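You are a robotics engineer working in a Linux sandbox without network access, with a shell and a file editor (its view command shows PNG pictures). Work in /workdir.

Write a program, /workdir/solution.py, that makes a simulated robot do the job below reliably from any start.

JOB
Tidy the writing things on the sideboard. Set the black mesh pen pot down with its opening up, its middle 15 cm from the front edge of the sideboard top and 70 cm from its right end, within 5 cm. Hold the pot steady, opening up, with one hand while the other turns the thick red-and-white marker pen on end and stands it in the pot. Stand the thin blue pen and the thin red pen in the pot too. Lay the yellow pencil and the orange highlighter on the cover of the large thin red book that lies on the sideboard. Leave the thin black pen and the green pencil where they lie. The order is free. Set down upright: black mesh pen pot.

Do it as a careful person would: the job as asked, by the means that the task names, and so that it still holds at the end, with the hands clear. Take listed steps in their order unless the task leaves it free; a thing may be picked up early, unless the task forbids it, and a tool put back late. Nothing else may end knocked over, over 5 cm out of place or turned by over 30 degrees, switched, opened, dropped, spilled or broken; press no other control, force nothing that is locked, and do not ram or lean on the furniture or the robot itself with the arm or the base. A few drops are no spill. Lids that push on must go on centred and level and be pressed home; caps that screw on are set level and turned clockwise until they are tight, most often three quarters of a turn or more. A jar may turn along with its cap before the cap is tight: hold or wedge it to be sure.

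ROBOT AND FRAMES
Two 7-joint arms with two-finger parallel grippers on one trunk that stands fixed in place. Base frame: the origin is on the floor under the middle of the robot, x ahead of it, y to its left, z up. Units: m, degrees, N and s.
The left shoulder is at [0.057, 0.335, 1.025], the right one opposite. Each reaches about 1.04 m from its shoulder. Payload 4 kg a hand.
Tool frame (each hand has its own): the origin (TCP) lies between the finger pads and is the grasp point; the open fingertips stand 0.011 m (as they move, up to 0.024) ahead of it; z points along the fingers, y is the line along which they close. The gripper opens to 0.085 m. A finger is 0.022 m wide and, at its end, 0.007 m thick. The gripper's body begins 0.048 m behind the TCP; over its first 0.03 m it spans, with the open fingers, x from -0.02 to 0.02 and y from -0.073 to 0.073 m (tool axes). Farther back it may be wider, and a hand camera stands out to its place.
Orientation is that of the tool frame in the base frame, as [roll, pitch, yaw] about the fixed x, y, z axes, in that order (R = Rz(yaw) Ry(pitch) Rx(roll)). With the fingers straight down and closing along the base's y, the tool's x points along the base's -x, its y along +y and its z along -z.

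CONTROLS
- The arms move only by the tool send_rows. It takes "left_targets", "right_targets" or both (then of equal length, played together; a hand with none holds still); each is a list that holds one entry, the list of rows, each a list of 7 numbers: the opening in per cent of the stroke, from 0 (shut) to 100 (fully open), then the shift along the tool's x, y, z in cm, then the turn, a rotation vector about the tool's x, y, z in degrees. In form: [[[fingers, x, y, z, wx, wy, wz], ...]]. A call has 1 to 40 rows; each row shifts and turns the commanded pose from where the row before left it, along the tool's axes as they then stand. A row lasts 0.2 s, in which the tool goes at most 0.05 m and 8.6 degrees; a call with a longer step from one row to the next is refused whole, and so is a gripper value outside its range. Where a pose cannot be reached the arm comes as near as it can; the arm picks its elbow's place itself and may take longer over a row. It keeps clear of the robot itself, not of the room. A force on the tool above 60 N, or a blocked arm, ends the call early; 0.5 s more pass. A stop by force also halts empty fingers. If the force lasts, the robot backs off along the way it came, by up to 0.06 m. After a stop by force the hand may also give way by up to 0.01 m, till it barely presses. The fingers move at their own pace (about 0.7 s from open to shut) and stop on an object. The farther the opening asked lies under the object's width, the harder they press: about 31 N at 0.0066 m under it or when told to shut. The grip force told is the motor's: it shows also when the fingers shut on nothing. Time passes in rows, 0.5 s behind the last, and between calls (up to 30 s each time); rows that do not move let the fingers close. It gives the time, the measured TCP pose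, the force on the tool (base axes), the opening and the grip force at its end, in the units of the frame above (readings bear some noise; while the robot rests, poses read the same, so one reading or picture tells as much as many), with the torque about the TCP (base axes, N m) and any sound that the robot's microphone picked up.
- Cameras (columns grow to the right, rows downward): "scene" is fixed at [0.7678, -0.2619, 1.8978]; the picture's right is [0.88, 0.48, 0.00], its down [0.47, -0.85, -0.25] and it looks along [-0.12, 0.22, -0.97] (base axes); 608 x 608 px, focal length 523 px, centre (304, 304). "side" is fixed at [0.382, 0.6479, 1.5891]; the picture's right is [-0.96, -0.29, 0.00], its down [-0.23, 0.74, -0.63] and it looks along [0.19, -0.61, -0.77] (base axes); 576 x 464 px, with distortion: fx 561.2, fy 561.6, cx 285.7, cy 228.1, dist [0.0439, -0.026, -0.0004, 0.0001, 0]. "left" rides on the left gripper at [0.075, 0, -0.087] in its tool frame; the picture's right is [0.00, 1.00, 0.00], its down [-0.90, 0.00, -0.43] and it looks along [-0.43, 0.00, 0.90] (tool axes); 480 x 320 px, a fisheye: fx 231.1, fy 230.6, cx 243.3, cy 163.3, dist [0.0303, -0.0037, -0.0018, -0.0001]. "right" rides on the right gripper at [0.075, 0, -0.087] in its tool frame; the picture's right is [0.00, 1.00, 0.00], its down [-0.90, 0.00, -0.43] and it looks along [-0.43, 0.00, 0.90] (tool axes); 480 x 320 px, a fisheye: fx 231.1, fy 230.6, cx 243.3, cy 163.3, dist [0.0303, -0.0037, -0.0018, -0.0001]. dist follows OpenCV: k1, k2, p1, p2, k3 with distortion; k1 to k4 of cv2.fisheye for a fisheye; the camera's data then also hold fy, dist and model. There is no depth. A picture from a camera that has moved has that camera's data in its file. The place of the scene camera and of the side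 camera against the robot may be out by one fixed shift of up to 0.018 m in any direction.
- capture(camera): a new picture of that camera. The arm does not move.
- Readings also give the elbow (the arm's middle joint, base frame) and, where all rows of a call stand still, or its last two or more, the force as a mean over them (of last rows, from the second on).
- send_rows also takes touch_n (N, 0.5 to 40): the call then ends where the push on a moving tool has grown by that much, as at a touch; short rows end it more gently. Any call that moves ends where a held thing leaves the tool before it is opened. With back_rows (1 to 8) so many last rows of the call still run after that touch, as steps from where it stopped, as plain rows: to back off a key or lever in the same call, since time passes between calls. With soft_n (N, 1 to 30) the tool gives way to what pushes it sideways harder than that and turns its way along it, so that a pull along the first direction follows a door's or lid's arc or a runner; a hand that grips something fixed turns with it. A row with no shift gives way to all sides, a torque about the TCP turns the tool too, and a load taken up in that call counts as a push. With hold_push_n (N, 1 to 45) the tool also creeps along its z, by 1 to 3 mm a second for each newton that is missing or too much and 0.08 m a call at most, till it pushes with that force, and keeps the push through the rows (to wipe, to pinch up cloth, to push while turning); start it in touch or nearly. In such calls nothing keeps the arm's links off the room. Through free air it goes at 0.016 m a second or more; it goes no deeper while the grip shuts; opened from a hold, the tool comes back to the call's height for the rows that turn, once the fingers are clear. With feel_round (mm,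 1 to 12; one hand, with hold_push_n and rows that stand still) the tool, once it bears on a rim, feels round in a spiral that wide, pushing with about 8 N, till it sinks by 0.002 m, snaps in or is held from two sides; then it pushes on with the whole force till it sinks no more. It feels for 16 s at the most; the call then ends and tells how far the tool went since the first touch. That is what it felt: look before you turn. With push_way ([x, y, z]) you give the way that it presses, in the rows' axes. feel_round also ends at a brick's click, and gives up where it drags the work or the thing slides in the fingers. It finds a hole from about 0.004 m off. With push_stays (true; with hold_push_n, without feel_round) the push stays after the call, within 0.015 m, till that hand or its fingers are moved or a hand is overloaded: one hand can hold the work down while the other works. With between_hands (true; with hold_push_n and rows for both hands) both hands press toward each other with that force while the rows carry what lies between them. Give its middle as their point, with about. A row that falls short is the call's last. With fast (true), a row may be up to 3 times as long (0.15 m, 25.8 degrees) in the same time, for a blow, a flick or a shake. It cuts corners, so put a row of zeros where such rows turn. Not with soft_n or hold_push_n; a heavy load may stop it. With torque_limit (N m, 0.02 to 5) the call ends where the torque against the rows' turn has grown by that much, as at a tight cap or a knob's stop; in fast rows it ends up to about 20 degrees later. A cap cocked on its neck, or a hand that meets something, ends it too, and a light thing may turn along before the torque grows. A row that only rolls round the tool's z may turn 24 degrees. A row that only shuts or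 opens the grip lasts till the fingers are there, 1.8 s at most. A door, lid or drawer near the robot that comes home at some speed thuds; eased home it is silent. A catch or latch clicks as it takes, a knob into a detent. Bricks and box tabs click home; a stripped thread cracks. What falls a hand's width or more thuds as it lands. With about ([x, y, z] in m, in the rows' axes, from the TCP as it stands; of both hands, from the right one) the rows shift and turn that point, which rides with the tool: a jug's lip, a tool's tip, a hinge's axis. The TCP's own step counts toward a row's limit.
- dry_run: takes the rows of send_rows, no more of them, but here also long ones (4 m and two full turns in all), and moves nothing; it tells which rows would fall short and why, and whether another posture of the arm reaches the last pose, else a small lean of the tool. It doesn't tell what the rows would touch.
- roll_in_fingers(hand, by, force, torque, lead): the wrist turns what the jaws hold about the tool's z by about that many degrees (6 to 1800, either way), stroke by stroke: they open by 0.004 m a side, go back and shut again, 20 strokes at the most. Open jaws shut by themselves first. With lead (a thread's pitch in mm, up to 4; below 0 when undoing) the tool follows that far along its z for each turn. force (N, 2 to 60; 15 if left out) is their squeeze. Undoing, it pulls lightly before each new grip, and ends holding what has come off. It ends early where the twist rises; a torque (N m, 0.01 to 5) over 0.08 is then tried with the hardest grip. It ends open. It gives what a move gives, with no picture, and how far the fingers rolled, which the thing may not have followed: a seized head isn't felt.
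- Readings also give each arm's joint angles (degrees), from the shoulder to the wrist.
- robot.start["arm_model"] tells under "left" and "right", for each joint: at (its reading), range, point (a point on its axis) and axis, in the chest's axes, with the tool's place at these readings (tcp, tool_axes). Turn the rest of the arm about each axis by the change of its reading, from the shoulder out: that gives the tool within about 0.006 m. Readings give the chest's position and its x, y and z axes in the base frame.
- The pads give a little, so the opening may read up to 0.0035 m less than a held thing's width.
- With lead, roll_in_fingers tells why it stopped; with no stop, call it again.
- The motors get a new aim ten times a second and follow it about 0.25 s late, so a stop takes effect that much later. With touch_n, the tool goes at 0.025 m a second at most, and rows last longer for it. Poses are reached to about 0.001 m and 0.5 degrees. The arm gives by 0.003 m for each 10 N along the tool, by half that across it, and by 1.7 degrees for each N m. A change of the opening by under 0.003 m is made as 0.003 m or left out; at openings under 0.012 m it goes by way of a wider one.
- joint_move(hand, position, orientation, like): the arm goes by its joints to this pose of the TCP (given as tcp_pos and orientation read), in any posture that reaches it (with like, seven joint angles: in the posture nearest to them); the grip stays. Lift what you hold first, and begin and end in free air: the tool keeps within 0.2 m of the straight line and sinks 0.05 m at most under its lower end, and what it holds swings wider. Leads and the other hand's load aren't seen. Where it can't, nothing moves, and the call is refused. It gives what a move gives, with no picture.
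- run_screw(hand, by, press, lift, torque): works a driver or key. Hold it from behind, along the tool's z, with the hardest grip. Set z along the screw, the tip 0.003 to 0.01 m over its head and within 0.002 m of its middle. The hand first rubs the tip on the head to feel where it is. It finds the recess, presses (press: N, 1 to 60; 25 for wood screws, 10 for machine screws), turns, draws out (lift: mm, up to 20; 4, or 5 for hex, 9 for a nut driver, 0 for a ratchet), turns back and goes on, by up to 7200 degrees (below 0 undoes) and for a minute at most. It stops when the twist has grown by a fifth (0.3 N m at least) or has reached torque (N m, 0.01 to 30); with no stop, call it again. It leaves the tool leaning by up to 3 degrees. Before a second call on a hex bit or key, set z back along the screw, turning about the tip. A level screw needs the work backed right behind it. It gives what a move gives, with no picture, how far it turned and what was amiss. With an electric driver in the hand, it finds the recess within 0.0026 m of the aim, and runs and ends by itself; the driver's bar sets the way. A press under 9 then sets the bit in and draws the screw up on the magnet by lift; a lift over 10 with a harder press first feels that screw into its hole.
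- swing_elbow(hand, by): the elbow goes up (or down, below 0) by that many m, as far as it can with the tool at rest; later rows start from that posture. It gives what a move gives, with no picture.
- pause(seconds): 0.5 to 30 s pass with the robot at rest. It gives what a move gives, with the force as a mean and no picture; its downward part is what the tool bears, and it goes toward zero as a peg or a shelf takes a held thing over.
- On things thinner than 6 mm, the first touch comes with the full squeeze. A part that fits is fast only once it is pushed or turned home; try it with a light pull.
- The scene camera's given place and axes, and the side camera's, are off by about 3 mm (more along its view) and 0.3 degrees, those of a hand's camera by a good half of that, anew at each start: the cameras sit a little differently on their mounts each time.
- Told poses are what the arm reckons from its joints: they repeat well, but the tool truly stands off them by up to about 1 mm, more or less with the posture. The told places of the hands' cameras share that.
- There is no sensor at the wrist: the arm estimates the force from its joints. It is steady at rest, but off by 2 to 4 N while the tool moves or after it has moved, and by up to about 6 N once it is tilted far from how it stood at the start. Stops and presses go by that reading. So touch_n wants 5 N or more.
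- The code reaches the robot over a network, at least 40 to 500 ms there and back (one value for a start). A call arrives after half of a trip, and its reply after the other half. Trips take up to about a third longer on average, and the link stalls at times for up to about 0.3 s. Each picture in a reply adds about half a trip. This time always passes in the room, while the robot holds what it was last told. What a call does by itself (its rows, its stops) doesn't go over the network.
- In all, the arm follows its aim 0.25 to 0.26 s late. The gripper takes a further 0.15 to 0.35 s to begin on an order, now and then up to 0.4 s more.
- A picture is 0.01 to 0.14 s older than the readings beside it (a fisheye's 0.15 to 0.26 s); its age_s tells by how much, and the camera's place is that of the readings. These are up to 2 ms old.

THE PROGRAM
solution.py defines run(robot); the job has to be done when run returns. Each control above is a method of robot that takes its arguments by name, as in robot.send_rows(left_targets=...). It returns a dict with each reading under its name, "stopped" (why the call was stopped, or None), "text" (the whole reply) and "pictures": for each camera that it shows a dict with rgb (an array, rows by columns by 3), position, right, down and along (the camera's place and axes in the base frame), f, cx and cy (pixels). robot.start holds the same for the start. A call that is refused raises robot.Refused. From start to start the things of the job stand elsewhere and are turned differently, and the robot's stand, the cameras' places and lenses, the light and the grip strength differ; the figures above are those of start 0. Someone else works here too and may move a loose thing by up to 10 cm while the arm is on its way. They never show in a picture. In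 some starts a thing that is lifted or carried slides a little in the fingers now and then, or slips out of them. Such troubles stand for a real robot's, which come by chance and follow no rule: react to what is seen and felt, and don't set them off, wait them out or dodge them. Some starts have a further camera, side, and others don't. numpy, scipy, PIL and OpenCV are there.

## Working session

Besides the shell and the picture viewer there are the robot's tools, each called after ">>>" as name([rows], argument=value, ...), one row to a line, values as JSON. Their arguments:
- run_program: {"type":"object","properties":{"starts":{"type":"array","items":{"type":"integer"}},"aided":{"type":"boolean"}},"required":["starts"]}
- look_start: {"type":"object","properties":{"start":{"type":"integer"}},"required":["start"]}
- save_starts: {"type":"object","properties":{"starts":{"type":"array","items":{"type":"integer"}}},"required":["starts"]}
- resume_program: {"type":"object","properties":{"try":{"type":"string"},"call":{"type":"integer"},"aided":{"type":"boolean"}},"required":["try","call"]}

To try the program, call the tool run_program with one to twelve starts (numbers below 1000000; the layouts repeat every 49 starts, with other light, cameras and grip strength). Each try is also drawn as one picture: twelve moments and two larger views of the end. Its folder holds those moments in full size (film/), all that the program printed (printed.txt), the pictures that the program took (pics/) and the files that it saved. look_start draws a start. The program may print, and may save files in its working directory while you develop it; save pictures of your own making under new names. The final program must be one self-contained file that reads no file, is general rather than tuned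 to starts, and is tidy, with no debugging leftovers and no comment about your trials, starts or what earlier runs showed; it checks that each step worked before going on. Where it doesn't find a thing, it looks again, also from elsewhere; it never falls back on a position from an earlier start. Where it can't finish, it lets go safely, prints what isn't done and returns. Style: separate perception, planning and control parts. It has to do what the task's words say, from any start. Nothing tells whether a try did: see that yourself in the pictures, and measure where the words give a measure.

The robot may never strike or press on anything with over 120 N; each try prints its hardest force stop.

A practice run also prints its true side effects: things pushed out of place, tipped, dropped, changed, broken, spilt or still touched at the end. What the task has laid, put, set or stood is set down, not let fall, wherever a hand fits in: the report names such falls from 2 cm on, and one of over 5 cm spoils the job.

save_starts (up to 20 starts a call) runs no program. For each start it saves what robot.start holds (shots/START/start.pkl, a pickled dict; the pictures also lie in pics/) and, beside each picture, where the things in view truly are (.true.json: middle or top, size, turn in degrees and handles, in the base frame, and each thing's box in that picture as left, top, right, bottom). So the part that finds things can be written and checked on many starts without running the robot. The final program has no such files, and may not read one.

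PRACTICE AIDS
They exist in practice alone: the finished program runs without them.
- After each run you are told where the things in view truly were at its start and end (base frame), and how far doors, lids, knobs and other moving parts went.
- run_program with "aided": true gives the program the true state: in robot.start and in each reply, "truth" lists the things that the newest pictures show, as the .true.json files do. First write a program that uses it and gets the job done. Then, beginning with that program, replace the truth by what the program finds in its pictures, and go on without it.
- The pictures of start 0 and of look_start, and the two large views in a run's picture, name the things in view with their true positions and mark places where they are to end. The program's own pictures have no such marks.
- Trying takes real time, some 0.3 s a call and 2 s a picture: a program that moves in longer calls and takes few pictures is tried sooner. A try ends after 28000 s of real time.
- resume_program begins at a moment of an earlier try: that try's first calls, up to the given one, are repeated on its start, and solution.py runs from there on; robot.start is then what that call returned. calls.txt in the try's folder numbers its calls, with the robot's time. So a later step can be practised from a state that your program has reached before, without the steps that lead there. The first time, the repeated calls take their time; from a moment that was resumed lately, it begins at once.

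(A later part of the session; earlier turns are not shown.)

```bash
cd /workdir && cat src/20_perception.py
```

```text
# ======================================================================================
# Perception
# ======================================================================================

# Colours relative to the sideboard's wood, as log ratios: (brightness, red / green, green / blue).
COLOURS = {
    "red": (-0.55, 0.70, -0.21),
    "blue": (-0.40, -0.45, -0.70),
    "yellow": (-0.12, -0.04, 0.62),
    "orange": (-0.21, 0.33, 0.22),
    "white": (0.28, -0.18, -0.26),
    "dark": (-1.10, -0.12, -0.20),
    "green": (-0.55, -0.50, 0.17),
}
COLOUR_WEIGHTS = np.array([0.5, 1.0, 1.0], np.float32)
UNSEEN_SCORE = 0.25
ROD_FOUND, ROD_STAYS, ROD_GONE = 0.45, 0.28, 0.12
POT_FOUND, POT_STAYS = 0.40, 0.22
STANDING_FOUND = 0.15
HELD_FOUND = 0.45
CLOSE_RANGE = 0.33


class View:
    """A picture with its camera model, the part that the robot hides, and maps of the colours sought."""

    def __init__(self, picture, shift=(0.0, 0.0, 0.0)):
        self.rgb = np.asarray(picture["rgb"])
        self.position = np.asarray(picture["position"], float) + shift
        self.axes = np.array([picture["right"], picture["down"], picture["along"]], float)
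        self.focal = np.array([picture["f"], picture.get("fy", picture["f"])], float)
        self.centre = np.array([picture["cx"], picture["cy"]], float) - 0.5
        self.fisheye = picture.get("model") == "fisheye"
        self.dist = picture.get("dist")
        self.log_rgb = np.log(self.rgb.astype(np.float32) + 12)
        self.clear = np.ones(self.rgb.shape[:2], np.float32)
        if self.fisheye:
            rows, cols = np.indices(self.clear.shape)
            off_axis = np.hypot(cols - self.centre[0], rows - self.centre[1]) / self.focal[0]
            self.clear[off_axis > 1.08] = 0
        self.wood = self.tone = None
        self._maps = {}

    def project(self, points):
        local = (np.asarray(points) - self.position) @ self.axes.T
        xy, depth = local[..., :2], local[..., 2:]
        if self.fisheye:
            radius = np.linalg.norm(xy, axis=-1, keepdims=True) + 1e-9
            angle = np.arctan2(radius, depth)
            xy = xy / radius * angle * np.polyval([*self.dist[::-1], 1.0], np.minimum(angle, 1.3) ** 2)
        else:
            xy = xy / np.maximum(depth, 1e-3)
            if self.dist is not None:
                k1, k2, p1, p2, k3 = self.dist
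                r2 = np.minimum((xy ** 2).sum(-1, keepdims=True), 1.5)
                tangential = np.array([p2, p1])
                xy = xy * (np.polyval([k3, k2, k1, 1.0], r2) + 2 * (xy @ tangential)[..., None]) + r2 * tangential
        return (xy * self.focal + self.centre).astype(np.float32)

    @staticmethod
    def read(layer, pixels):
        """The layer's values at the pixels; zero outside the picture."""
        flat = pixels.reshape(-1, 2)
        padded = np.pad(flat, ((0, -len(flat) % 1024), (0, 0))).reshape(-1, 1024, 2)
        values = cv2.remap(layer, padded, None, cv2.INTER_LINEAR)
        return values.reshape(-1, *layer.shape[2:])[:len(flat)].reshape(pixels.shape[:-1] + layer.shape[2:])

    def sample(self, layer, points):
        """The layer's values where the points appear, and which of them are in sight."""
        pixels = self.project(points)
        return self.read(layer, pixels), self.read(self.clear, pixels) > 0.99

    def share_seen(self, points):
        return float(self.read(self.clear, self.project(points)).mean())

    def is_close(self, point):
        return np.linalg.norm(point - self.position) < CLOSE_RANGE

    def hiding(self, spheres):
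        """This view with what lies behind the spheres marked as unseen."""
        view = copy.copy(self)
        view.clear = self.clear.copy()
        rays = spheres[:, :3] - self.position
        distances = np.linalg.norm(rays, axis=1)
        cosines = rays @ self.axes[2] / distances
        ahead = (cosines > 0.3) & (distances > 1.3 * spheres[:, 3])
        sizes = 1.05 * self.focal[0] * spheres[ahead, 3] / distances[ahead] / np.sqrt(cosines[ahead])
        for (u, v), size in zip(self.project(spheres[ahead, :3]), sizes):
            cv2.circle(view.clear, (int(u), int(v)), int(size) + 1, 0, -1)
        return view

    def balance(self, wood_points, fallback=None):
        """Take the colour of the wood from these points, so that light and colour cast drop out."""
        nearest_first = wood_points[np.argsort(np.linalg.norm(wood_points - self.position, axis=1))]
        samples, seen = self.sample(self.log_rgb, nearest_first)
        samples = samples[seen][:500 if self.fisheye else None]
        woody = (np.abs(samples[:, 0] - samples[:, 1] - 0.25) < 0.25) & (samples[:, 1] - samples[:, 2] > 0.12)
        samples = samples[woody & (samples[:, 1] > 4.0)]
        if len(samples) >= 30:
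            self.wood = np.median(samples, axis=0)
        else:
            self.wood = np.median(self.log_rgb, axis=(0, 1)) if fallback is None else fallback
        ratio = self.log_rgb - self.wood
        self.tone = np.dstack([ratio.mean(2), ratio[..., 0] - ratio[..., 1], ratio[..., 1] - ratio[..., 2]])
        self._maps = {}

    def colour_map(self, name):
        """From 0 to 1, how much each pixel has that colour; mixtures with wood count in part."""
        if name not in self._maps:
            target = np.array(COLOURS[name], np.float32) * COLOUR_WEIGHTS
            size = float(np.linalg.norm(target))
            tone = self.tone * COLOUR_WEIGHTS
            along = tone @ (target / size)
            across = np.maximum((tone ** 2).sum(2) - along ** 2, 0)
            spread = 0.07 + 0.33 * np.maximum(along, 0)
            self._maps[name] = np.clip((along / size - 0.15) / 0.7, 0, 1) * np.exp(-(across / spread ** 2) ** 2)
        return self._maps[name]


def search_grid(world, z, step, around=None, reach=0.2):
    """A grid over the whole top, or over its part around a place."""
    low, high = np.array([world.front - 0.02, world.right]), np.array([world.back, world.left])
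    if around is not None:
        middle = np.clip(around[:2], low, high)
        low, high = np.maximum(low, middle - reach), np.minimum(high, middle + reach)
    return plane_grid(low, high, z, step)


def disc(size):
    return cv2.getStructuringElement(cv2.MORPH_ELLIPSE, (size, size))


def peaks(layer, spacing, threshold, most):
    """Indices of the strongest places of a layer, one at most in each block of spacing x spacing cells."""
    rows, cols = (n // spacing for n in layer.shape)
    blocks = layer[:rows * spacing, :cols * spacing].reshape(rows, spacing, cols, spacing).swapaxes(1, 2)
    blocks = blocks.reshape(rows * cols, spacing * spacing)
    order = np.argsort(-blocks.max(1))[:most]
    order = order[blocks[order].max(1) > threshold]
    inner = blocks[order].argmax(1)
    return order // cols * spacing + inner // spacing, order % cols * spacing + inner % spacing


def climb(score, trials, keep, steps, rounds=12):
    """Pattern search from the best few of the trials; gives the best parameters and their score."""
    trials = np.asarray(trials, float)
    best = trials[np.argsort(-score(trials))[:keep]]
    count, size = best.shape
    moves = np.array(sorted(itertools.product((0, -1, 1), repeat=size), key=np.count_nonzero)) * steps
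    scale = np.ones(count)
    for _ in range(rounds):
        trials = best[:, None] + moves * scale[:, None, None]
        scores = score(trials.reshape(-1, size)).reshape(count, -1)
        choice = scores.argmax(1)
        best = trials[np.arange(count), choice]
        scale[choice == 0] *= 0.5
    winner = scores.max(1).argmax()
    return best[winner], float(scores[winner].max())


def with_turns(places, turns):
    return np.column_stack([np.repeat(places[:, :2], len(turns), 0), np.tile(turns, len(places))])


def rod_score(view, kind, centres, axes, flanks=1.0):
    """How well a thing of this kind, at each of the poses given, explains the picture (1 at best)."""
    sideways = unit(np.cross(axes, centres - view.position))
    aside = np.array([-0.55, 0, 0.55, -1, 1]) * kind.radius + [0, 0, 0, -0.0045, 0.0045]
    nearer = np.array([0.83, 1, 0.83, 0, 0]) * kind.radius
    lanes = centres[:, None] + aside[:, None] * sideways[:, None] + nearer[:, None] * np.cross(axes, sideways)[:, None]
    total, weights = 0.0, 0.0
    for colour, start, end in kind.bands:
        count = max(2, int((end - start) / 0.005))
        along = start + (np.arange(count) + 0.5) / count * (end - start)
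        value, seen = view.sample(view.colour_map(colour), lanes[:, None] + along[:, None, None] * axes[:, None, None])
        contrast = value[..., :3].mean(-1) - flanks * (value * seen)[..., 3:].max(-1)
        band = np.where(seen[..., 1], contrast, UNSEEN_SCORE).mean(-1)
        total = total + (end - start) * np.log(np.maximum(band, 0) + 0.1)
        weights += end - start
    return np.exp(total / weights) - 0.1


def find_lying(view, world, name, around=None):
    """The best match for a thing that lies on the top or the book, and its score."""
    kind = KINDS[name]
    colour, start, end = kind.bands[0]
    grid = search_grid(world, TOP_HEIGHT + kind.radius, 0.002, around)
    if world.book is not None:
        grid[..., 2] += BOOK_TOP * (world.book.margin(grid) > 0)
    layer, seen = view.sample(view.colour_map(colour), grid)
    layer = cv2.morphologyEx(cv2.GaussianBlur(layer * seen, (0, 0), 1.2), cv2.MORPH_TOPHAT, disc(15))
    seeds = grid[peaks(layer, 5, 0.15, 120 if around is None else 60)]
    if not len(seeds):
        return None, 0.0

    def poses(p):
        axes = heading(p[:, 2])
        return world.at_rest(kind, p[:, :2] - (start + end) / 2 * axes[:, :2], axes)

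    def score(p):
        centres, axes = poses(p)
        return rod_score(view, kind, centres, axes) * world.can_bear(kind, centres, axes)

    best, quality = climb(score, with_turns(seeds, np.arange(0, 360, 5.0)), 10, (0.003, 0.003, 2.5))
    centres, axes = poses(best[None])
    return Rod(name, centres[0], axes[0]), quality


def find_standing(views, pot, name):
    """The best match for a pen that stands on the pot's floor and leans on its rim, and its score."""
    kind = KINDS[name]
    free = POT_INNER_RADIUS - kind.radius
    floor = plane_grid((-free, -free), (free, free), 0, 0.006).reshape(-1, 3)
    trials = with_turns(floor[np.linalg.norm(floor, axis=1) < free], np.arange(0, 360, 10.0))

    def poses(p, way):
        inward = np.minimum(1, free / (np.linalg.norm(p[:, :2], axis=1, keepdims=True) + 1e-9))
        feet = pot + np.column_stack([p[:, :2] * inward, np.full(len(p), POT_FLOOR)])
        rising = unit(pot + free * heading(p[:, 2]) + POT_HEIGHT * UP - feet)
        return feet + kind.length / 2 * rising, way * rising

    matches = []
    for way in (1, -1):
        best, quality = climb(lambda p: np.mean([rod_score(v, kind, *poses(p, way), 0.5) for v in views], axis=0),
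                              trials, 5, (0.003, 0.003, 5.0), 8)
        centres, axes = poses(best[None], way)
        matches.append((Rod(name, centres[0], axes[0]), quality))
    return max(matches, key=lambda match: match[1])


def find_held(view, tool, held):
    """Where a held pen now sits in the fingers, seen by that hand's camera, and how well that matches."""
    kind = held.kind
    eye = tool.to_tool(view.position)
    angles = np.radians(np.arange(-66, 15, 0.4))
    rays = np.column_stack([np.sin(angles), 0 * angles, np.cos(angles)])
    aside = np.array([-0.4, 0, 0.4])[:, None, None] * kind.radius * LEFTWARD
    lanes = view.project(tool.to_base(eye * (1, 0, 1) + 0.13 * rays + aside))
    evidence = [(view.read(view.colour_map(colour), lanes).mean(0) - 0.4) * (0.3 if colour == "dark" else 1.0)
                for colour, _, _ in kind.bands]
    across = np.cross(LEFTWARD, held.axis)
    grip = held.centre - (held.centre @ held.axis) * held.axis

    def poses(p):
        twist = np.radians(p[:, 2:])
        axes = np.cos(twist) * held.axis + np.sin(twist) * across
        return grip + p[:, 1:2] * across + (held.centre @ held.axis + p[:, :1]) * axes, axes

    def match(p):
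        """The evidence along the rays that meet the pen, on its side or on an end, and their number."""
        centres, axes = poses(p)
        normals = np.cross(LEFTWARD, axes)
        height = ((eye - centres) * normals).sum(1, keepdims=True)
        depths = [(side * np.sign(height) * kind.radius - height) / (normals @ rays.T + 1e-9) for side in (1, -1)]
        near, far = (((eye - centres) * axes).sum(1, keepdims=True) + depth * (axes @ rays.T) for depth in depths)
        half = kind.length / 2
        hit = (depths[0] > 0) & (np.minimum(near, far) < half) & (np.maximum(near, far) > -half)
        along = np.clip(near, 0.002 - half, half - 0.002)
        covered = [hit & (along > start) & (along < end) for _, start, end in kind.bands]
        return sum(inside @ value for inside, value in zip(covered, evidence)), sum(covered).sum(1)

    def score(p):
        return match(p)[0] - np.abs(p / (0.004, 0.0015, 2.2)).sum(1)

    trials = list(itertools.product(np.arange(-0.03, 0.031, 0.003), (-0.004, 0, 0.004), np.arange(-45, 46, 3.0)))
    best, _ = climb(score, trials, 6, (0.0015, 0.001, 1.5), 6)
    (centres, axes), (total, count) = poses(best[None]), match(best[None])
    return Rod(held.name, centres[0], axes[0]), float(total[0] / max(count[0], 20) + 0.4)


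def pot_score(view, feet):
    """How well an upright pot with the middle of its foot at each of these places explains the picture."""
    radial = heading(np.arange(0, 360, 7.5))
    darkness = np.clip(-view.tone[..., 0] - 0.25, 0, 0.9) / 0.9 * (view.tone[..., 1] < 0.3)

    def dark(points):
        value, seen = view.sample(darkness, points)
        return np.where(seen, value, UNSEEN_SCORE)

    rim = feet[:, None] + (POT_RADIUS - 0.001) * radial + (POT_HEIGHT - 0.003) * UP
    aside = 0.0055 * unit(np.cross(np.cross(UP, radial), rim - view.position))
    rim_contrast = (dark(rim) - (dark(rim + aside) + dark(rim - aside)) / 2).mean(1)
    floor = feet[:, None] + POT_FLOOR * UP
    inside = np.mean([dark(floor + r * radial).mean(1) for r in (0.015, 0.028, 0.036)], axis=0)
    outside = dark(floor + (POT_RADIUS + 0.008) * radial).mean(1)
    return rim_contrast + 0.5 * (inside - outside)


def find_pot(view, world):
    """The middle of the upright pot's foot, and the score of that match."""
    grid = search_grid(world, TOP_HEIGHT, 0.004, world.pot)
    layer, seen = view.sample(view.colour_map("dark"), grid)
    seeds = grid[peaks(cv2.blur(layer * seen, (13, 13)), 3, 0.3, 40)]
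    if world.pot is not None:
        seeds = np.vstack([seeds, world.pot])
    if not len(seeds):
        return None, 0.0
    around = plane_grid((-0.008, -0.008), (0.009, 0.009), 0, 0.004).reshape(-1, 3)
    best, quality = climb(lambda p: pot_score(view, np.column_stack([p, np.full(len(p), TOP_HEIGHT)])),
                          (seeds[:, None] + around).reshape(-1, 3)[:, :2], 5, (0.002, 0.002), 8)
    return np.array([*best, TOP_HEIGHT]), quality


def find_book(view, world):
    """The red cover. Where its edges are out of sight, it is taken to lie as near to its last place as fits."""
    step, last = 0.004, world.book
    grid = search_grid(world, TOP_HEIGHT + BOOK_TOP, step, None if last is None else last.centre, 0.3)
    tone, seen = view.sample(view.tone, grid)
    red = cv2.morphologyEx(((tone[..., 1] > 0.2) & (tone[..., 2] < -0.05)).astype(np.uint8), cv2.MORPH_OPEN, disc(3))
    evidence = np.where(red > 0, 1.0, -0.7 * (tone[..., 2] > -0.14)).astype(np.float32) * seen
    cover = plane_grid(-np.array(BOOK_SIZE) / 2 + step / 2, np.array(BOOK_SIZE) / 2, 0, step).reshape(-1, 3)

    def match(p):
        axes = heading(p[:, 2])[:, None, :2]
        points = p[:, None, :2] + cover[:, 1:2] * axes + cover[:, :1] * axes[..., ::-1] * (1, -1)
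        return view.read(evidence, ((points - grid[0, 0, :2]) / step)[..., ::-1].astype(np.float32)).mean(1)

    trials = with_turns(grid[peaks(cv2.blur(evidence, (45, 45)), 6, 0.1, 8)], np.arange(0, 180, 15.0))
    if last is None:
        if not len(trials):
            return None
        best, quality = climb(match, trials, 3, (0.008, 0.008, 4.0), 16)
        return Book(np.array([*best[:2], TOP_HEIGHT + BOOK_TOP]), heading(best[2])) if quality > 0.6 else None
    known = np.array([*last.centre[:2], bearing(last.axis)])

    def score(p):
        return match(p) - 0.4 * np.linalg.norm(p[:, :2] - known[:2], axis=1) - 0.0004 * np.abs(wrapped(2 * (p[:, 2] - known[2])))

    best, _ = climb(score, np.vstack([known, trials]), 3, (0.008, 0.008, 4.0), 16)
    if match(best[None])[0] < max(0.15, match(known[None])[0] + 0.015):
        return last
    return Book(np.array([*best[:2], TOP_HEIGHT + BOOK_TOP]), heading(best[2]))


def find_plant(view, world):
    """Places over which leaves stand."""
    grid = search_grid(world, TOP_HEIGHT + 0.6 * PLANT_HEIGHT, 0.004)
    tone, seen = view.sample(view.tone, grid)
    leaves = ((tone[..., 1] < -0.35) & (tone[..., 2] > -0.15) & (tone[..., 0] < -0.4) & seen).astype(np.uint8)
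    leaves = cv2.morphologyEx(leaves, cv2.MORPH_OPEN, disc(5))
    return grid[::5, ::5][leaves[::5, ::5] > 0][:, :2]


def find_edge(view, inside, outward, span, reach):
    """Where the wood ends, in most of the lanes that lead outward from around a point on it; or None."""
    step, gap = 0.002, 8
    lanes = np.linspace(-span, span, 121)[:, None, None] * np.cross(UP, outward)
    tone, seen = view.sample(view.tone, inside + lanes + np.arange(0, reach, step)[:, None] * outward)
    tone = cv2.GaussianBlur(tone, (5, 5), 1.0) * (0.5, 1.5, 1.0)
    for i in range(gap, tone.shape[1] - 2 * gap):
        usable = seen[:, i - gap:i + gap].all(1) & (np.linalg.norm(tone[:, i - gap], axis=1) < 0.22)
        if usable.sum() < 15:
            continue
        stretch = tone[usable, i - gap:i + gap]
        change = np.linalg.norm(stretch[:, gap:] - stretch[:, :1], axis=2)
        if np.percentile(np.median(change, axis=1), 25) > 0.13 and np.median(change[:, 0]) > 0.13:
            profile = np.median(stretch, axis=0)
            slope = np.linalg.norm(profile[2:] - profile[:-2], axis=1)
            return inside + (i - gap + 1 + slope.argmax()) * step * outward
    return None


def camera_shift(position, seen, true):
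    """The shift of a camera that moves the places where it saw things to their true places."""
    seen, true = np.array(seen), np.array(true)

    def misfit(shift):
        stretch = 1 + shift[2] / (position[2] - seen[:, 2:])
        moved = position[:2] + shift[:2] + (seen[:, :2] - position[:2]) * stretch
        return np.append((moved - true[:, :2]).ravel(), 0.1 * shift)

    return least_squares(misfit, np.zeros(3), loss="soft_l1", f_scale=0.003).x


def update_pot(world, view):
    """Bring the pot's place up to date, and tell whether the view shows it. A view from low down does not count."""
    foot, quality = find_pot(view, world)
    if foot is None or world.margin(foot) < 0.015 or unit(view.position - foot - POT_HEIGHT * UP)[2] < 0.42:
        return False
    moved = np.inf if world.pot is None else level_distance(foot, world.pot)
    if quality >= POT_FOUND and (moved > 0.012 or view.is_close(foot)):
        world.move_pot(foot)
    return quality >= (POT_STAYS if moved < 0.008 else POT_FOUND)


def update_lying(world, view, name):
    """Bring a lying thing's place up to date, and tell whether the view shows it.

    A weak match is enough to confirm the known place; a new place takes a strong one.
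    """
    last = world.lying.get(name)
    rod, quality = find_lying(view, world, name, last.centre if last is not None and view.fisheye else None)
    if rod is not None and not world.is_taken(rod):
        seen = view.share_seen(rod.points(15))
        moved = np.inf if last is None else rod.offset_from(last)
        if seen > 0.55 and quality >= (ROD_STAYS if moved < 0.025 else ROD_FOUND / seen):
            if moved > 0.025 or seen > 0.85 and (moved > 0.015 or view.is_close(rod.centre)):
                world.lying[name] = rod
            return True
    if last is not None and view.share_seen(last.points(15)) > 0.85 and view.is_close(last.centre) and \
            rod_score(view, last.kind, last.centre[None], last.axis[None])[0] < ROD_GONE:
        del world.lying[name]
    return False
```

```bash
cd /workdir && cat src/30_planning.py
```

```text
# ======================================================================================
# Planning
# ======================================================================================

LONGEST_STRETCH = 0.728
FAR_RESERVE, NEAR_RESERVE = 7, 2
HOVER = 0.085
CARRY_HEIGHT = 0.04
TRAVEL_HEIGHT = TOP_HEIGHT + 0.19
TRAVEL_MARGIN = 0.012
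POT_CARRY_HEIGHTS = (0.014, 0.028)
POT_GRIP_HEIGHT = 0.071
POT_GRIP_SHORT = 0.004
POT_YAWS = {"left": (-60, -75, -45, -90), "right": (60, 75, 45, 90)}
POT_OFFSETS = np.array([(0, 0, 0), (0.018, 0, 0), (0, 0.018, 0), (0, -0.018, 0), (-0.018, 0, 0)])
HOME = {hand: Pose(np.array([0.34, side * 0.35, 1.10]), FINGERS_DOWN) for hand, side in zip(HANDS, (1, -1))}
HOME_POSTURE = (0.0, 0.0, 0.0, 90.0, 0.0, 90.0, 0.0)


@dataclass(frozen=True)
class Grasp:
    cost: float
    pose: Pose
    opening: float
    held: Rod

    @property
    def hover(self):
        return self.pose.backed(HOVER)

    @property
    def lifted(self):
        return self.pose.backed(CARRY_HEIGHT / -self.pose.axes[2, 2])


@dataclass(frozen=True)
class Insertion:
    """A way to stand a held pen in the pot: where to look from, to enter, to let go and to withdraw to."""
    view: Pose
    entry: Pose
    seated: Pose
    clear: Pose
    opening: float


@dataclass(frozen=True)
class Plan:
    """The path to the first stop, what is to be done there, and the whole path with its last posture.

    An empty hand also has the opening with which it comes to the stop.
    """
    approach: list
    action: object
    path: list
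    joints: np.ndarray
    opening: float = None


def pot_under(grip):
    """The middle of the foot of a pot that is gripped at this pose."""
    return np.append(grip.position[:2] + POT_GRIP_SHORT * heading(bearing(grip.axes[:, 2]))[:2], TOP_HEIGHT)


def pot_spheres(pose, foot, contents):
    """A held pot with what stands in it, as spheres in the tool frame."""
    ring = foot + (POT_RADIUS - 0.004) * heading(np.arange(0, 360, 20.0))
    spheres = np.vstack([np.column_stack([ring + z * UP, np.full(len(ring), 0.004)]) for z in (0.004, 0.094)] +
                        [rod.spheres() for rod in contents])
    return np.column_stack([pose.to_tool(spheres[:, :3]), spheres[:, 3]])


class Planner:
    """Finds paths for one hand past the things on the sideboard and the other arm."""

    def __init__(self, arm, world, other_arm, reserve=FAR_RESERVE):
        self.arm, self.world, self.other_arm, self.reserve = arm, world, other_arm, reserve

    def among(self, world):
        return Planner(self.arm, world, self.other_arm, self.reserve)

    def room(self, spheres, resting=None):
        gaps = np.linalg.norm(spheres[..., None, :3] - self.other_arm[:, :3], axis=-1)
        to_arm = (gaps - spheres[..., None, 3] - self.other_arm[:, 3]).min((-1, -2)) - 0.008
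        return np.minimum(self.world.clearance(spheres, resting), to_arm)

    def hand_room(self, poses, opening, load=None, landing=False):
        """The room around the hand and its load at each pose; landing lets pads and load come down."""
        spheres = hand_spheres(opening)
        resting = list(range(PAD_SPHERES))
        if load is not None:
            resting += range(len(spheres), len(spheres) + len(load))
            spheres = np.vstack([spheres, load])
        return self.room(placed(spheres, poses), resting if landing else None)

    def trace(self, joints, path):
        """The last posture of a path that the arm can follow with its links clear, else None."""
        if max(self.arm.stretch(pose) for pose in path) > LONGEST_STRETCH + 0.003:
            return None
        postures = self.arm.follow(joints, path, self.reserve)
        if postures is None:
            return None
        room = self.room(np.array([self.arm.link_spheres(q) for q in [joints, *postures[::-2]]]))
        return postures[-1] if room[1:].min() >= min(0.005, room[0] - 0.002) else None

    def raised(self, pose, height):
        rise = max(height - pose.position[2], 0)
        inward = unit((self.arm.shoulder - pose.position) * (1, 1, 0))
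        return pose.shifted(rise * (UP + (0.45 * inward if self.arm.stretch(pose) > 0.66 else 0)))

    def route(self, joints, start, goal, opening, load=None):
        """A free path and its last posture, or None. An empty hand travels high, and a load low."""
        near = level_distance(start.position, goal.position) < 0.05
        heights = (0.0, TRAVEL_HEIGHT) if near or load is not None else (TRAVEL_HEIGHT, 0.0)
        ends = self.hand_room([start, goal], opening, load)
        margin = min(TRAVEL_MARGIN, ends[0] - 0.002, max(ends[1] - 0.002, 0))
        middle = (start.position + goal.position) / 2
        inward = unit((self.arm.shoulder - middle) * (1, 1, 0))
        aside = unit(np.cross(UP, goal.position - start.position))
        detours = (0 * UP, 0.08 * inward, 0.06 * aside, -0.06 * aside, 0.05 * UP + 0.05 * inward, 0.15 * inward)
        yaw_change = abs(wrapped(goal.yaw_and_lean()[0] - start.yaw_and_lean()[0]))
        for long_way in (False, True) if yaw_change > 60 else (False,):
            for height, detour in itertools.product(heights, detours):
                first, last = self.raised(start, height), self.raised(goal, height)
                via = (first.position + last.position) / 2 + detour
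                path = leg(start, first, 0.02) + leg(first, last, 0.035 if load is None else 0.025, via, long_way) + \
                    leg(last, goal, 0.02)
                if load is not None and not self.keeps_over_top(path, load):
                    continue
                if self.hand_room(path, opening, load).min() >= margin:
                    end = self.trace(joints, path)
                    if end is not None:
                        return path, end
        return None

    def keeps_over_top(self, path, load):
        """Whether the load is carried where it would land on the sideboard, should it slip."""
        margins = self.world.margin(placed(load, path)[..., :3].mean(1))
        return margins.min() >= min(0.05, margins[0] - 0.003, margins[-1] - 0.003)

    def grasps(self, rod, by_the_end, current):
        """Ways to take a lying thing, best first. A pen for the pot is taken near the end that will be on top."""
        kind = rod.kind
        if by_the_end:
            holds = ((0.0, kind.length / 2 - (0.018 if kind.radius > 0.008 else 0.026)),)
            tilts = [(abs(tilt + 18) / 25, tilt) for tilt in (-35, -26, -18, -10, 0)]
        else:
            holds = [(abs(shift) * 22, shift) for shift in (0, -0.015, 0.015, -0.03, 0.03)]
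            tilts = [((tilt / 42) ** 2, tilt) for tilt in (-45, -36, -27, -18, -9, 0, 9, 18, 27, 36, 45)]
        rolls = (0, 5, -5, 10, -10, 15, -15, 20, -20) if kind.radius > 0.008 else (0, 4, -4, 8, -8)
        options = []
        for flip, skew, (tilt_cost, tilt), roll in itertools.product((0, 180), (0, 15, -15, 30, -30), tilts, rolls):
            yaw = bearing(rod.axis) + flip + skew
            along = heading(yaw)
            axes = turn(along, roll) @ tool_axes(yaw, tilt)
            turning = angle_between(current.axes, axes)
            for (hold_cost, hold), (gap_cost, gap) in itertools.product(holds, ((0, 0.008), (0.5, 0.005))):
                opening = 2 * (kind.radius + gap) + 0.025 * np.tan(np.radians(abs(skew)))
                bite = kind.radius - (opening / 2 + PAD_THICKNESS) * np.sin(np.radians(abs(roll)))
                point = rod.centre + hold * rod.axis * (-1 if flip else 1)
                ahead = (fingertip_drop(axes, opening) - kind.radius) / -axes[2, 2]
                pose = Pose(point - ahead * axes[:, 2], axes)
                stretch = self.arm.stretch(pose)
                if bite < 0.0012 or stretch > LONGEST_STRETCH:
                    continue
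                cost = tilt_cost + hold_cost + gap_cost + abs(skew) / 8 + 3 * (1 - bite / kind.radius) + \
                    max(stretch - 0.69, 0) * 25 + turning / 250 + 0.3 * (turning > 4)
                held = Rod(rod.name, point - hold * along, along * (-1 if flip else 1)).to_tool(pose)
                options.append(Grasp(cost, pose, opening, held))
        around = self.among(self.world.without(rod.name))
        free = []
        for grasp in sorted(options, key=lambda g: g.cost):
            swung = grasp.held.to_base(grasp.pose)
            if level_distance(swung.axis, rod.axis) > 0.1 and around.world.clearance(swung.spheres(), slice(None)) < 0:
                continue
            poses = [grasp.pose.backed(back) for back in (0, 0.012, 0.03, 0.055, HOVER)]
            room = around.hand_room(poses, grasp.opening, landing=True).min()
            if room >= 0:
                free.append(replace(grasp, cost=grasp.cost + 150 * max(0.006 - room, 0)))
            if len(free) >= 250:
                break
        return sorted(free, key=lambda g: g.cost)

    def pick(self, joints, start, opening, grasps, onward):
        """Plans to take a thing by one of the grasps and go on with it by onward(planner, joints, grasp)."""
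        tried = []
        for grasp in grasps:
            if any(angle_between(grasp.pose.axes, axes) < 7 for axes in tried):
                continue
            if len(tried) >= 16:
                return
            tried.append(grasp.pose.axes)
            found = self.route(joints, start, grasp.hover, max(opening, grasp.opening))
            if found is None:
                continue
            taking = leg(grasp.hover, grasp.pose) + leg(grasp.pose, grasp.lifted)
            lifted = self.trace(found[1], taking)
            if lifted is None:
                continue
            rest = next(onward(self.among(self.world.without(grasp.held.name)), lifted, grasp), None)
            if rest is not None:
                yield Plan(found[0], grasp, found[0] + taking + rest.path, rest.joints, grasp.opening)

    def spots_on_book(self, name, least_margin=0.012):
        book = self.world.book
        across = np.cross(UP, book.axis)
        centres = [book.centre + a * book.axis + b * across
                   for a in np.arange(-0.08, 0.081, 0.02) for b in np.arange(-0.06, 0.061, 0.015)]

        def cost(ends):
            margin, rolling_room = book.margin(ends).min(-1), book.margin(ends.mean(-2))
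            tightness = 60 * np.maximum(0.035 - margin, 0) + 25 * np.maximum(0.065 - rolling_room, 0)
            return np.where(margin > least_margin, tightness, np.inf)

        return np.array(centres) + KINDS[name].radius * UP, cost

    def spots_on_top(self, name):
        """Free places in easy reach, clear of the pot's goal."""
        world = self.world
        centres = plane_grid((world.front + 0.08, world.right + 0.1), (world.front + 0.24, world.left - 0.3),
                             TOP_HEIGHT + KINDS[name].radius, 0.03).reshape(-1, 3)
        preferred = world.pot_goal + (-0.03, 0.2 if name in THIN_PENS else -0.17, 0)

        def cost(ends):
            points = np.stack([ends[..., 0, :], ends.mean(-2), ends[..., 1, :]], -2)
            free = (world.margin(points).min(-1) > 0.02) & \
                (np.linalg.norm((points - world.pot_goal)[..., :2], axis=-1).min(-1) > 0.12)
            if world.book is not None:
                free &= world.book.margin(points).max(-1) < -0.04
            return np.where(free, 10 * np.linalg.norm(ends.mean(-2) - preferred, axis=-1), np.inf)

        return centres, cost

    def lay(self, joints, start, held, opening, spots):
        """Plans to lay a held thing level on one of the spots."""
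        centres, spot_cost = spots
        now = held.to_base(start)
        below = -UP if abs(now.axis[2]) < 0.7 else start.axes[:, 2]
        below = unit(below - (below @ now.axis) * now.axis)
        level = turn(unit(np.cross(below, -UP)), np.degrees(np.arccos(np.clip(-below[2], -1, 1)))) @ start.axes
        options = []
        for yaw in range(-180, 180, 15):
            axes = turn(UP, yaw) @ level
            half = held.kind.length / 2 * (axes @ held.axis)
            costs = spot_cost(np.stack([centres - half, centres + half], 1))
            for centre, cost in zip(centres[np.isfinite(costs)], costs[np.isfinite(costs)]):
                pose = Pose(centre - axes @ held.centre, axes)
                stretch = self.arm.stretch(pose.backed(0.02))
                if stretch < LONGEST_STRETCH - 0.002:
                    cost += abs(yaw) / 120 + max(stretch - 0.68, 0) * 25 + 3 * level_distance(now.centre, centre)
                    options.append((cost, yaw, pose))
        load, routes = held.spheres(), {}
        for _, yaw, pose in sorted(options, key=lambda option: option[0])[:600]:
            if routes.get(yaw, 0) >= 2 or self.hand_room([pose, pose.backed(0.04)], opening, load, True).min() < 0.008:
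                continue
            if sum(routes.values()) >= 14:
                return
            routes[yaw] = routes.get(yaw, 0) + 1
            above = pose.shifted(0.019 * UP)
            found = self.route(joints, start, above, 2 * held.kind.radius, load)
            if found is not None:
                rest = leg(above, pose) + leg(pose, pose.backed(HOVER))
                end = self.trace(found[1], rest)
                if end is not None:
                    yield Plan(found[0], pose, found[0] + rest, end)

    def insertions(self, held, current):
        """Ways to stand a held pen in the pot past what is in it, best first."""
        world, kind = self.world, held.kind
        down = held.axis * -np.sign(held.axis @ (0, 0, -0.3) + held.axis[0])
        tip = held.centre + kind.length / 2 * down
        grip_tilt = np.degrees(np.arctan2(down[2], -down[0]))
        opening = 2 * kind.radius + 0.014
        floor = world.pot + POT_FLOOR * UP + np.vstack(
            [[0, 0, 0]] + [r * heading(np.arange(0, 360, 360 / n)) for r, n in ((0.009, 8), (0.017, 16), (0.023, 20))])
        natural = bearing(world.pot - self.arm.shoulder) * 1.5
        options = []
        for yaw, lean, sway in itertools.product(range(-120, 121, 12), (0, 6, 12), (0, -8, 8)):
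            axes = turn(heading(float(yaw)), sway) @ tool_axes(yaw, 90 - grip_tilt - lean)
            rising = -axes @ down
            shaft = floor[:, None] + np.linspace(0, 0.17, 18)[:, None] * rising
            inside = shaft[..., 2] < TOP_HEIGHT + POT_HEIGHT + 0.005
            room = np.where(inside, POT_INNER_RADIUS - np.linalg.norm((shaft - world.pot)[..., :2], axis=-1), 1).min(1)
            for other in world.standing.values():
                room = np.minimum(room, other.distance(shaft).min(1))
            room -= kind.radius
            for i in np.argsort(-room)[:4]:
                seated = Pose(floor[i] - axes @ tip, axes)
                if room[i] > 0 and self.arm.stretch(seated) < 0.71:
                    cost = 300 * max(0.011 - room[i], 0) + abs(yaw - natural) / 70 + abs(sway) / 30 + \
                        abs(lean - 12) / 25 + angle_between(current.axes, axes) / 150
                    options.append((cost, seated, rising))
        free = []
        for cost, seated, rising in sorted(options, key=lambda option: option[0])[:250]:
            entry = seated.shifted((POT_HEIGHT + 0.018) / rising[2] * rising)
            away = -unit(seated.axes[:, 2] * (1, 1, 0) + 0.1 * seated.axes[:, 0] * (1, 1, 0))
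            view = Pose(entry.position + 0.06 * away, entry.axes @ turn(LEFTWARD, -30))
            way = Insertion(view, entry, seated, seated.shifted(0.04 * away + 0.075 * UP), opening)
            poses = [seated] + leg(seated, entry) + leg(seated, way.clear, 0.02)
            room = self.hand_room(poses, opening).min()
            if room >= 0:
                free.append((cost + 200 * max(0.008 - room, 0), way))
        return [way for _, way in sorted(free, key=lambda option: option[0])]

    def stand(self, joints, start, held, look_first):
        """Plans to stand a held pen in the pot; they stop first in front of it, or else right over it."""
        tried = []
        for way in self.insertions(held, start):
            if any(angle_between(way.seated.axes, axes) < 13 for axes in tried):
                continue
            if len(tried) >= 8:
                return
            tried.append(way.seated.axes)
            stop = way.view if look_first else way.entry
            found = self.route(joints, start, stop, 2 * held.kind.radius, held.spheres())
            if found is not None:
                rest = leg(stop, way.entry) + leg(way.entry, way.seated) + leg(way.seated, way.clear)
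                end = self.trace(found[1], rest)
                if end is not None:
                    yield Plan(found[0], way, found[0] + rest, end)

    @staticmethod
    def pot_grip(foot, yaw):
        return Pose(foot + POT_GRIP_HEIGHT * UP - POT_GRIP_SHORT * heading(float(yaw)), tool_axes(yaw, 70))

    @staticmethod
    def before_pot(grip):
        return grip.backed(0.095).shifted(0.015 * UP)

    def can_close_in(self, grip):
        """Whether the open hand gets round the pot at this pose without meeting anything else."""
        poses = leg(self.before_pot(grip), grip.backed(0.05), 0.015) + leg(grip.backed(0.05), grip, 0.015)
        return self.among(replace(self.world, pot=None)).hand_room(poses, STROKE).min() >= 0

    def take_pot(self, joints, start, opening, goal, hold_yaws):
        """Plans to take the pot round its wall and bring it to the goal, ending at one of the yaws."""
        foot = self.world.pot
        facing = bearing(start.axes[:, 2])
        at_pot = level_distance(start.position, foot) < 0.16
        for hold_yaw in hold_yaws:
            preferred = facing if at_pot else hold_yaw
            for yaw in sorted(range(-120, 121, 15), key=lambda y: abs(y - preferred))[:9]:
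                grip = self.pot_grip(foot, yaw)
                if self.arm.stretch(grip) > 0.70 or not self.can_close_in(grip):
                    continue
                before = self.before_pot(grip)
                found = self.route(joints, start, before, max(opening, STROKE))
                closing_in = leg(before, grip)
                gripped = None if found is None else self.trace(found[1], closing_in)
                rest = None if gripped is None else self.carry_pot(gripped, grip, goal, hold_yaw)
                if rest is not None:
                    yield Plan(found[0], (grip, rest), found[0] + closing_in + rest.path, rest.joints, STROKE)
                    break

    def carry_pot(self, joints, grip, goal, yaw):
        """The plan to carry the held pot low to the goal, or None."""
        load = pot_spheres(grip, self.world.pot, self.world.standing.values())
        around, end = self.among(self.world.without_pot()), self.pot_grip(goal, yaw)
        if around.hand_room([end], STROKE, load, True)[0] < 0.002 or \
                not self.among(self.world.with_pot_at(goal)).can_close_in(end):
            return None
        for height in POT_CARRY_HEIGHTS:
            first, last = grip.shifted(height * UP), end.shifted(height * UP)
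            path = leg(grip, first, 0.005) + leg(first, last, 0.015)
            if around.hand_room(path, STROKE, load, True).min() >= 0.002 and \
                    around.hand_room(leg(first, last, 0.015), STROKE, load).min() >= 0:
                lowering = leg(last, end)
                final = self.trace(joints, path + lowering)
                if final is not None:
                    return Plan(path, end, path + lowering, final)
        return None
```

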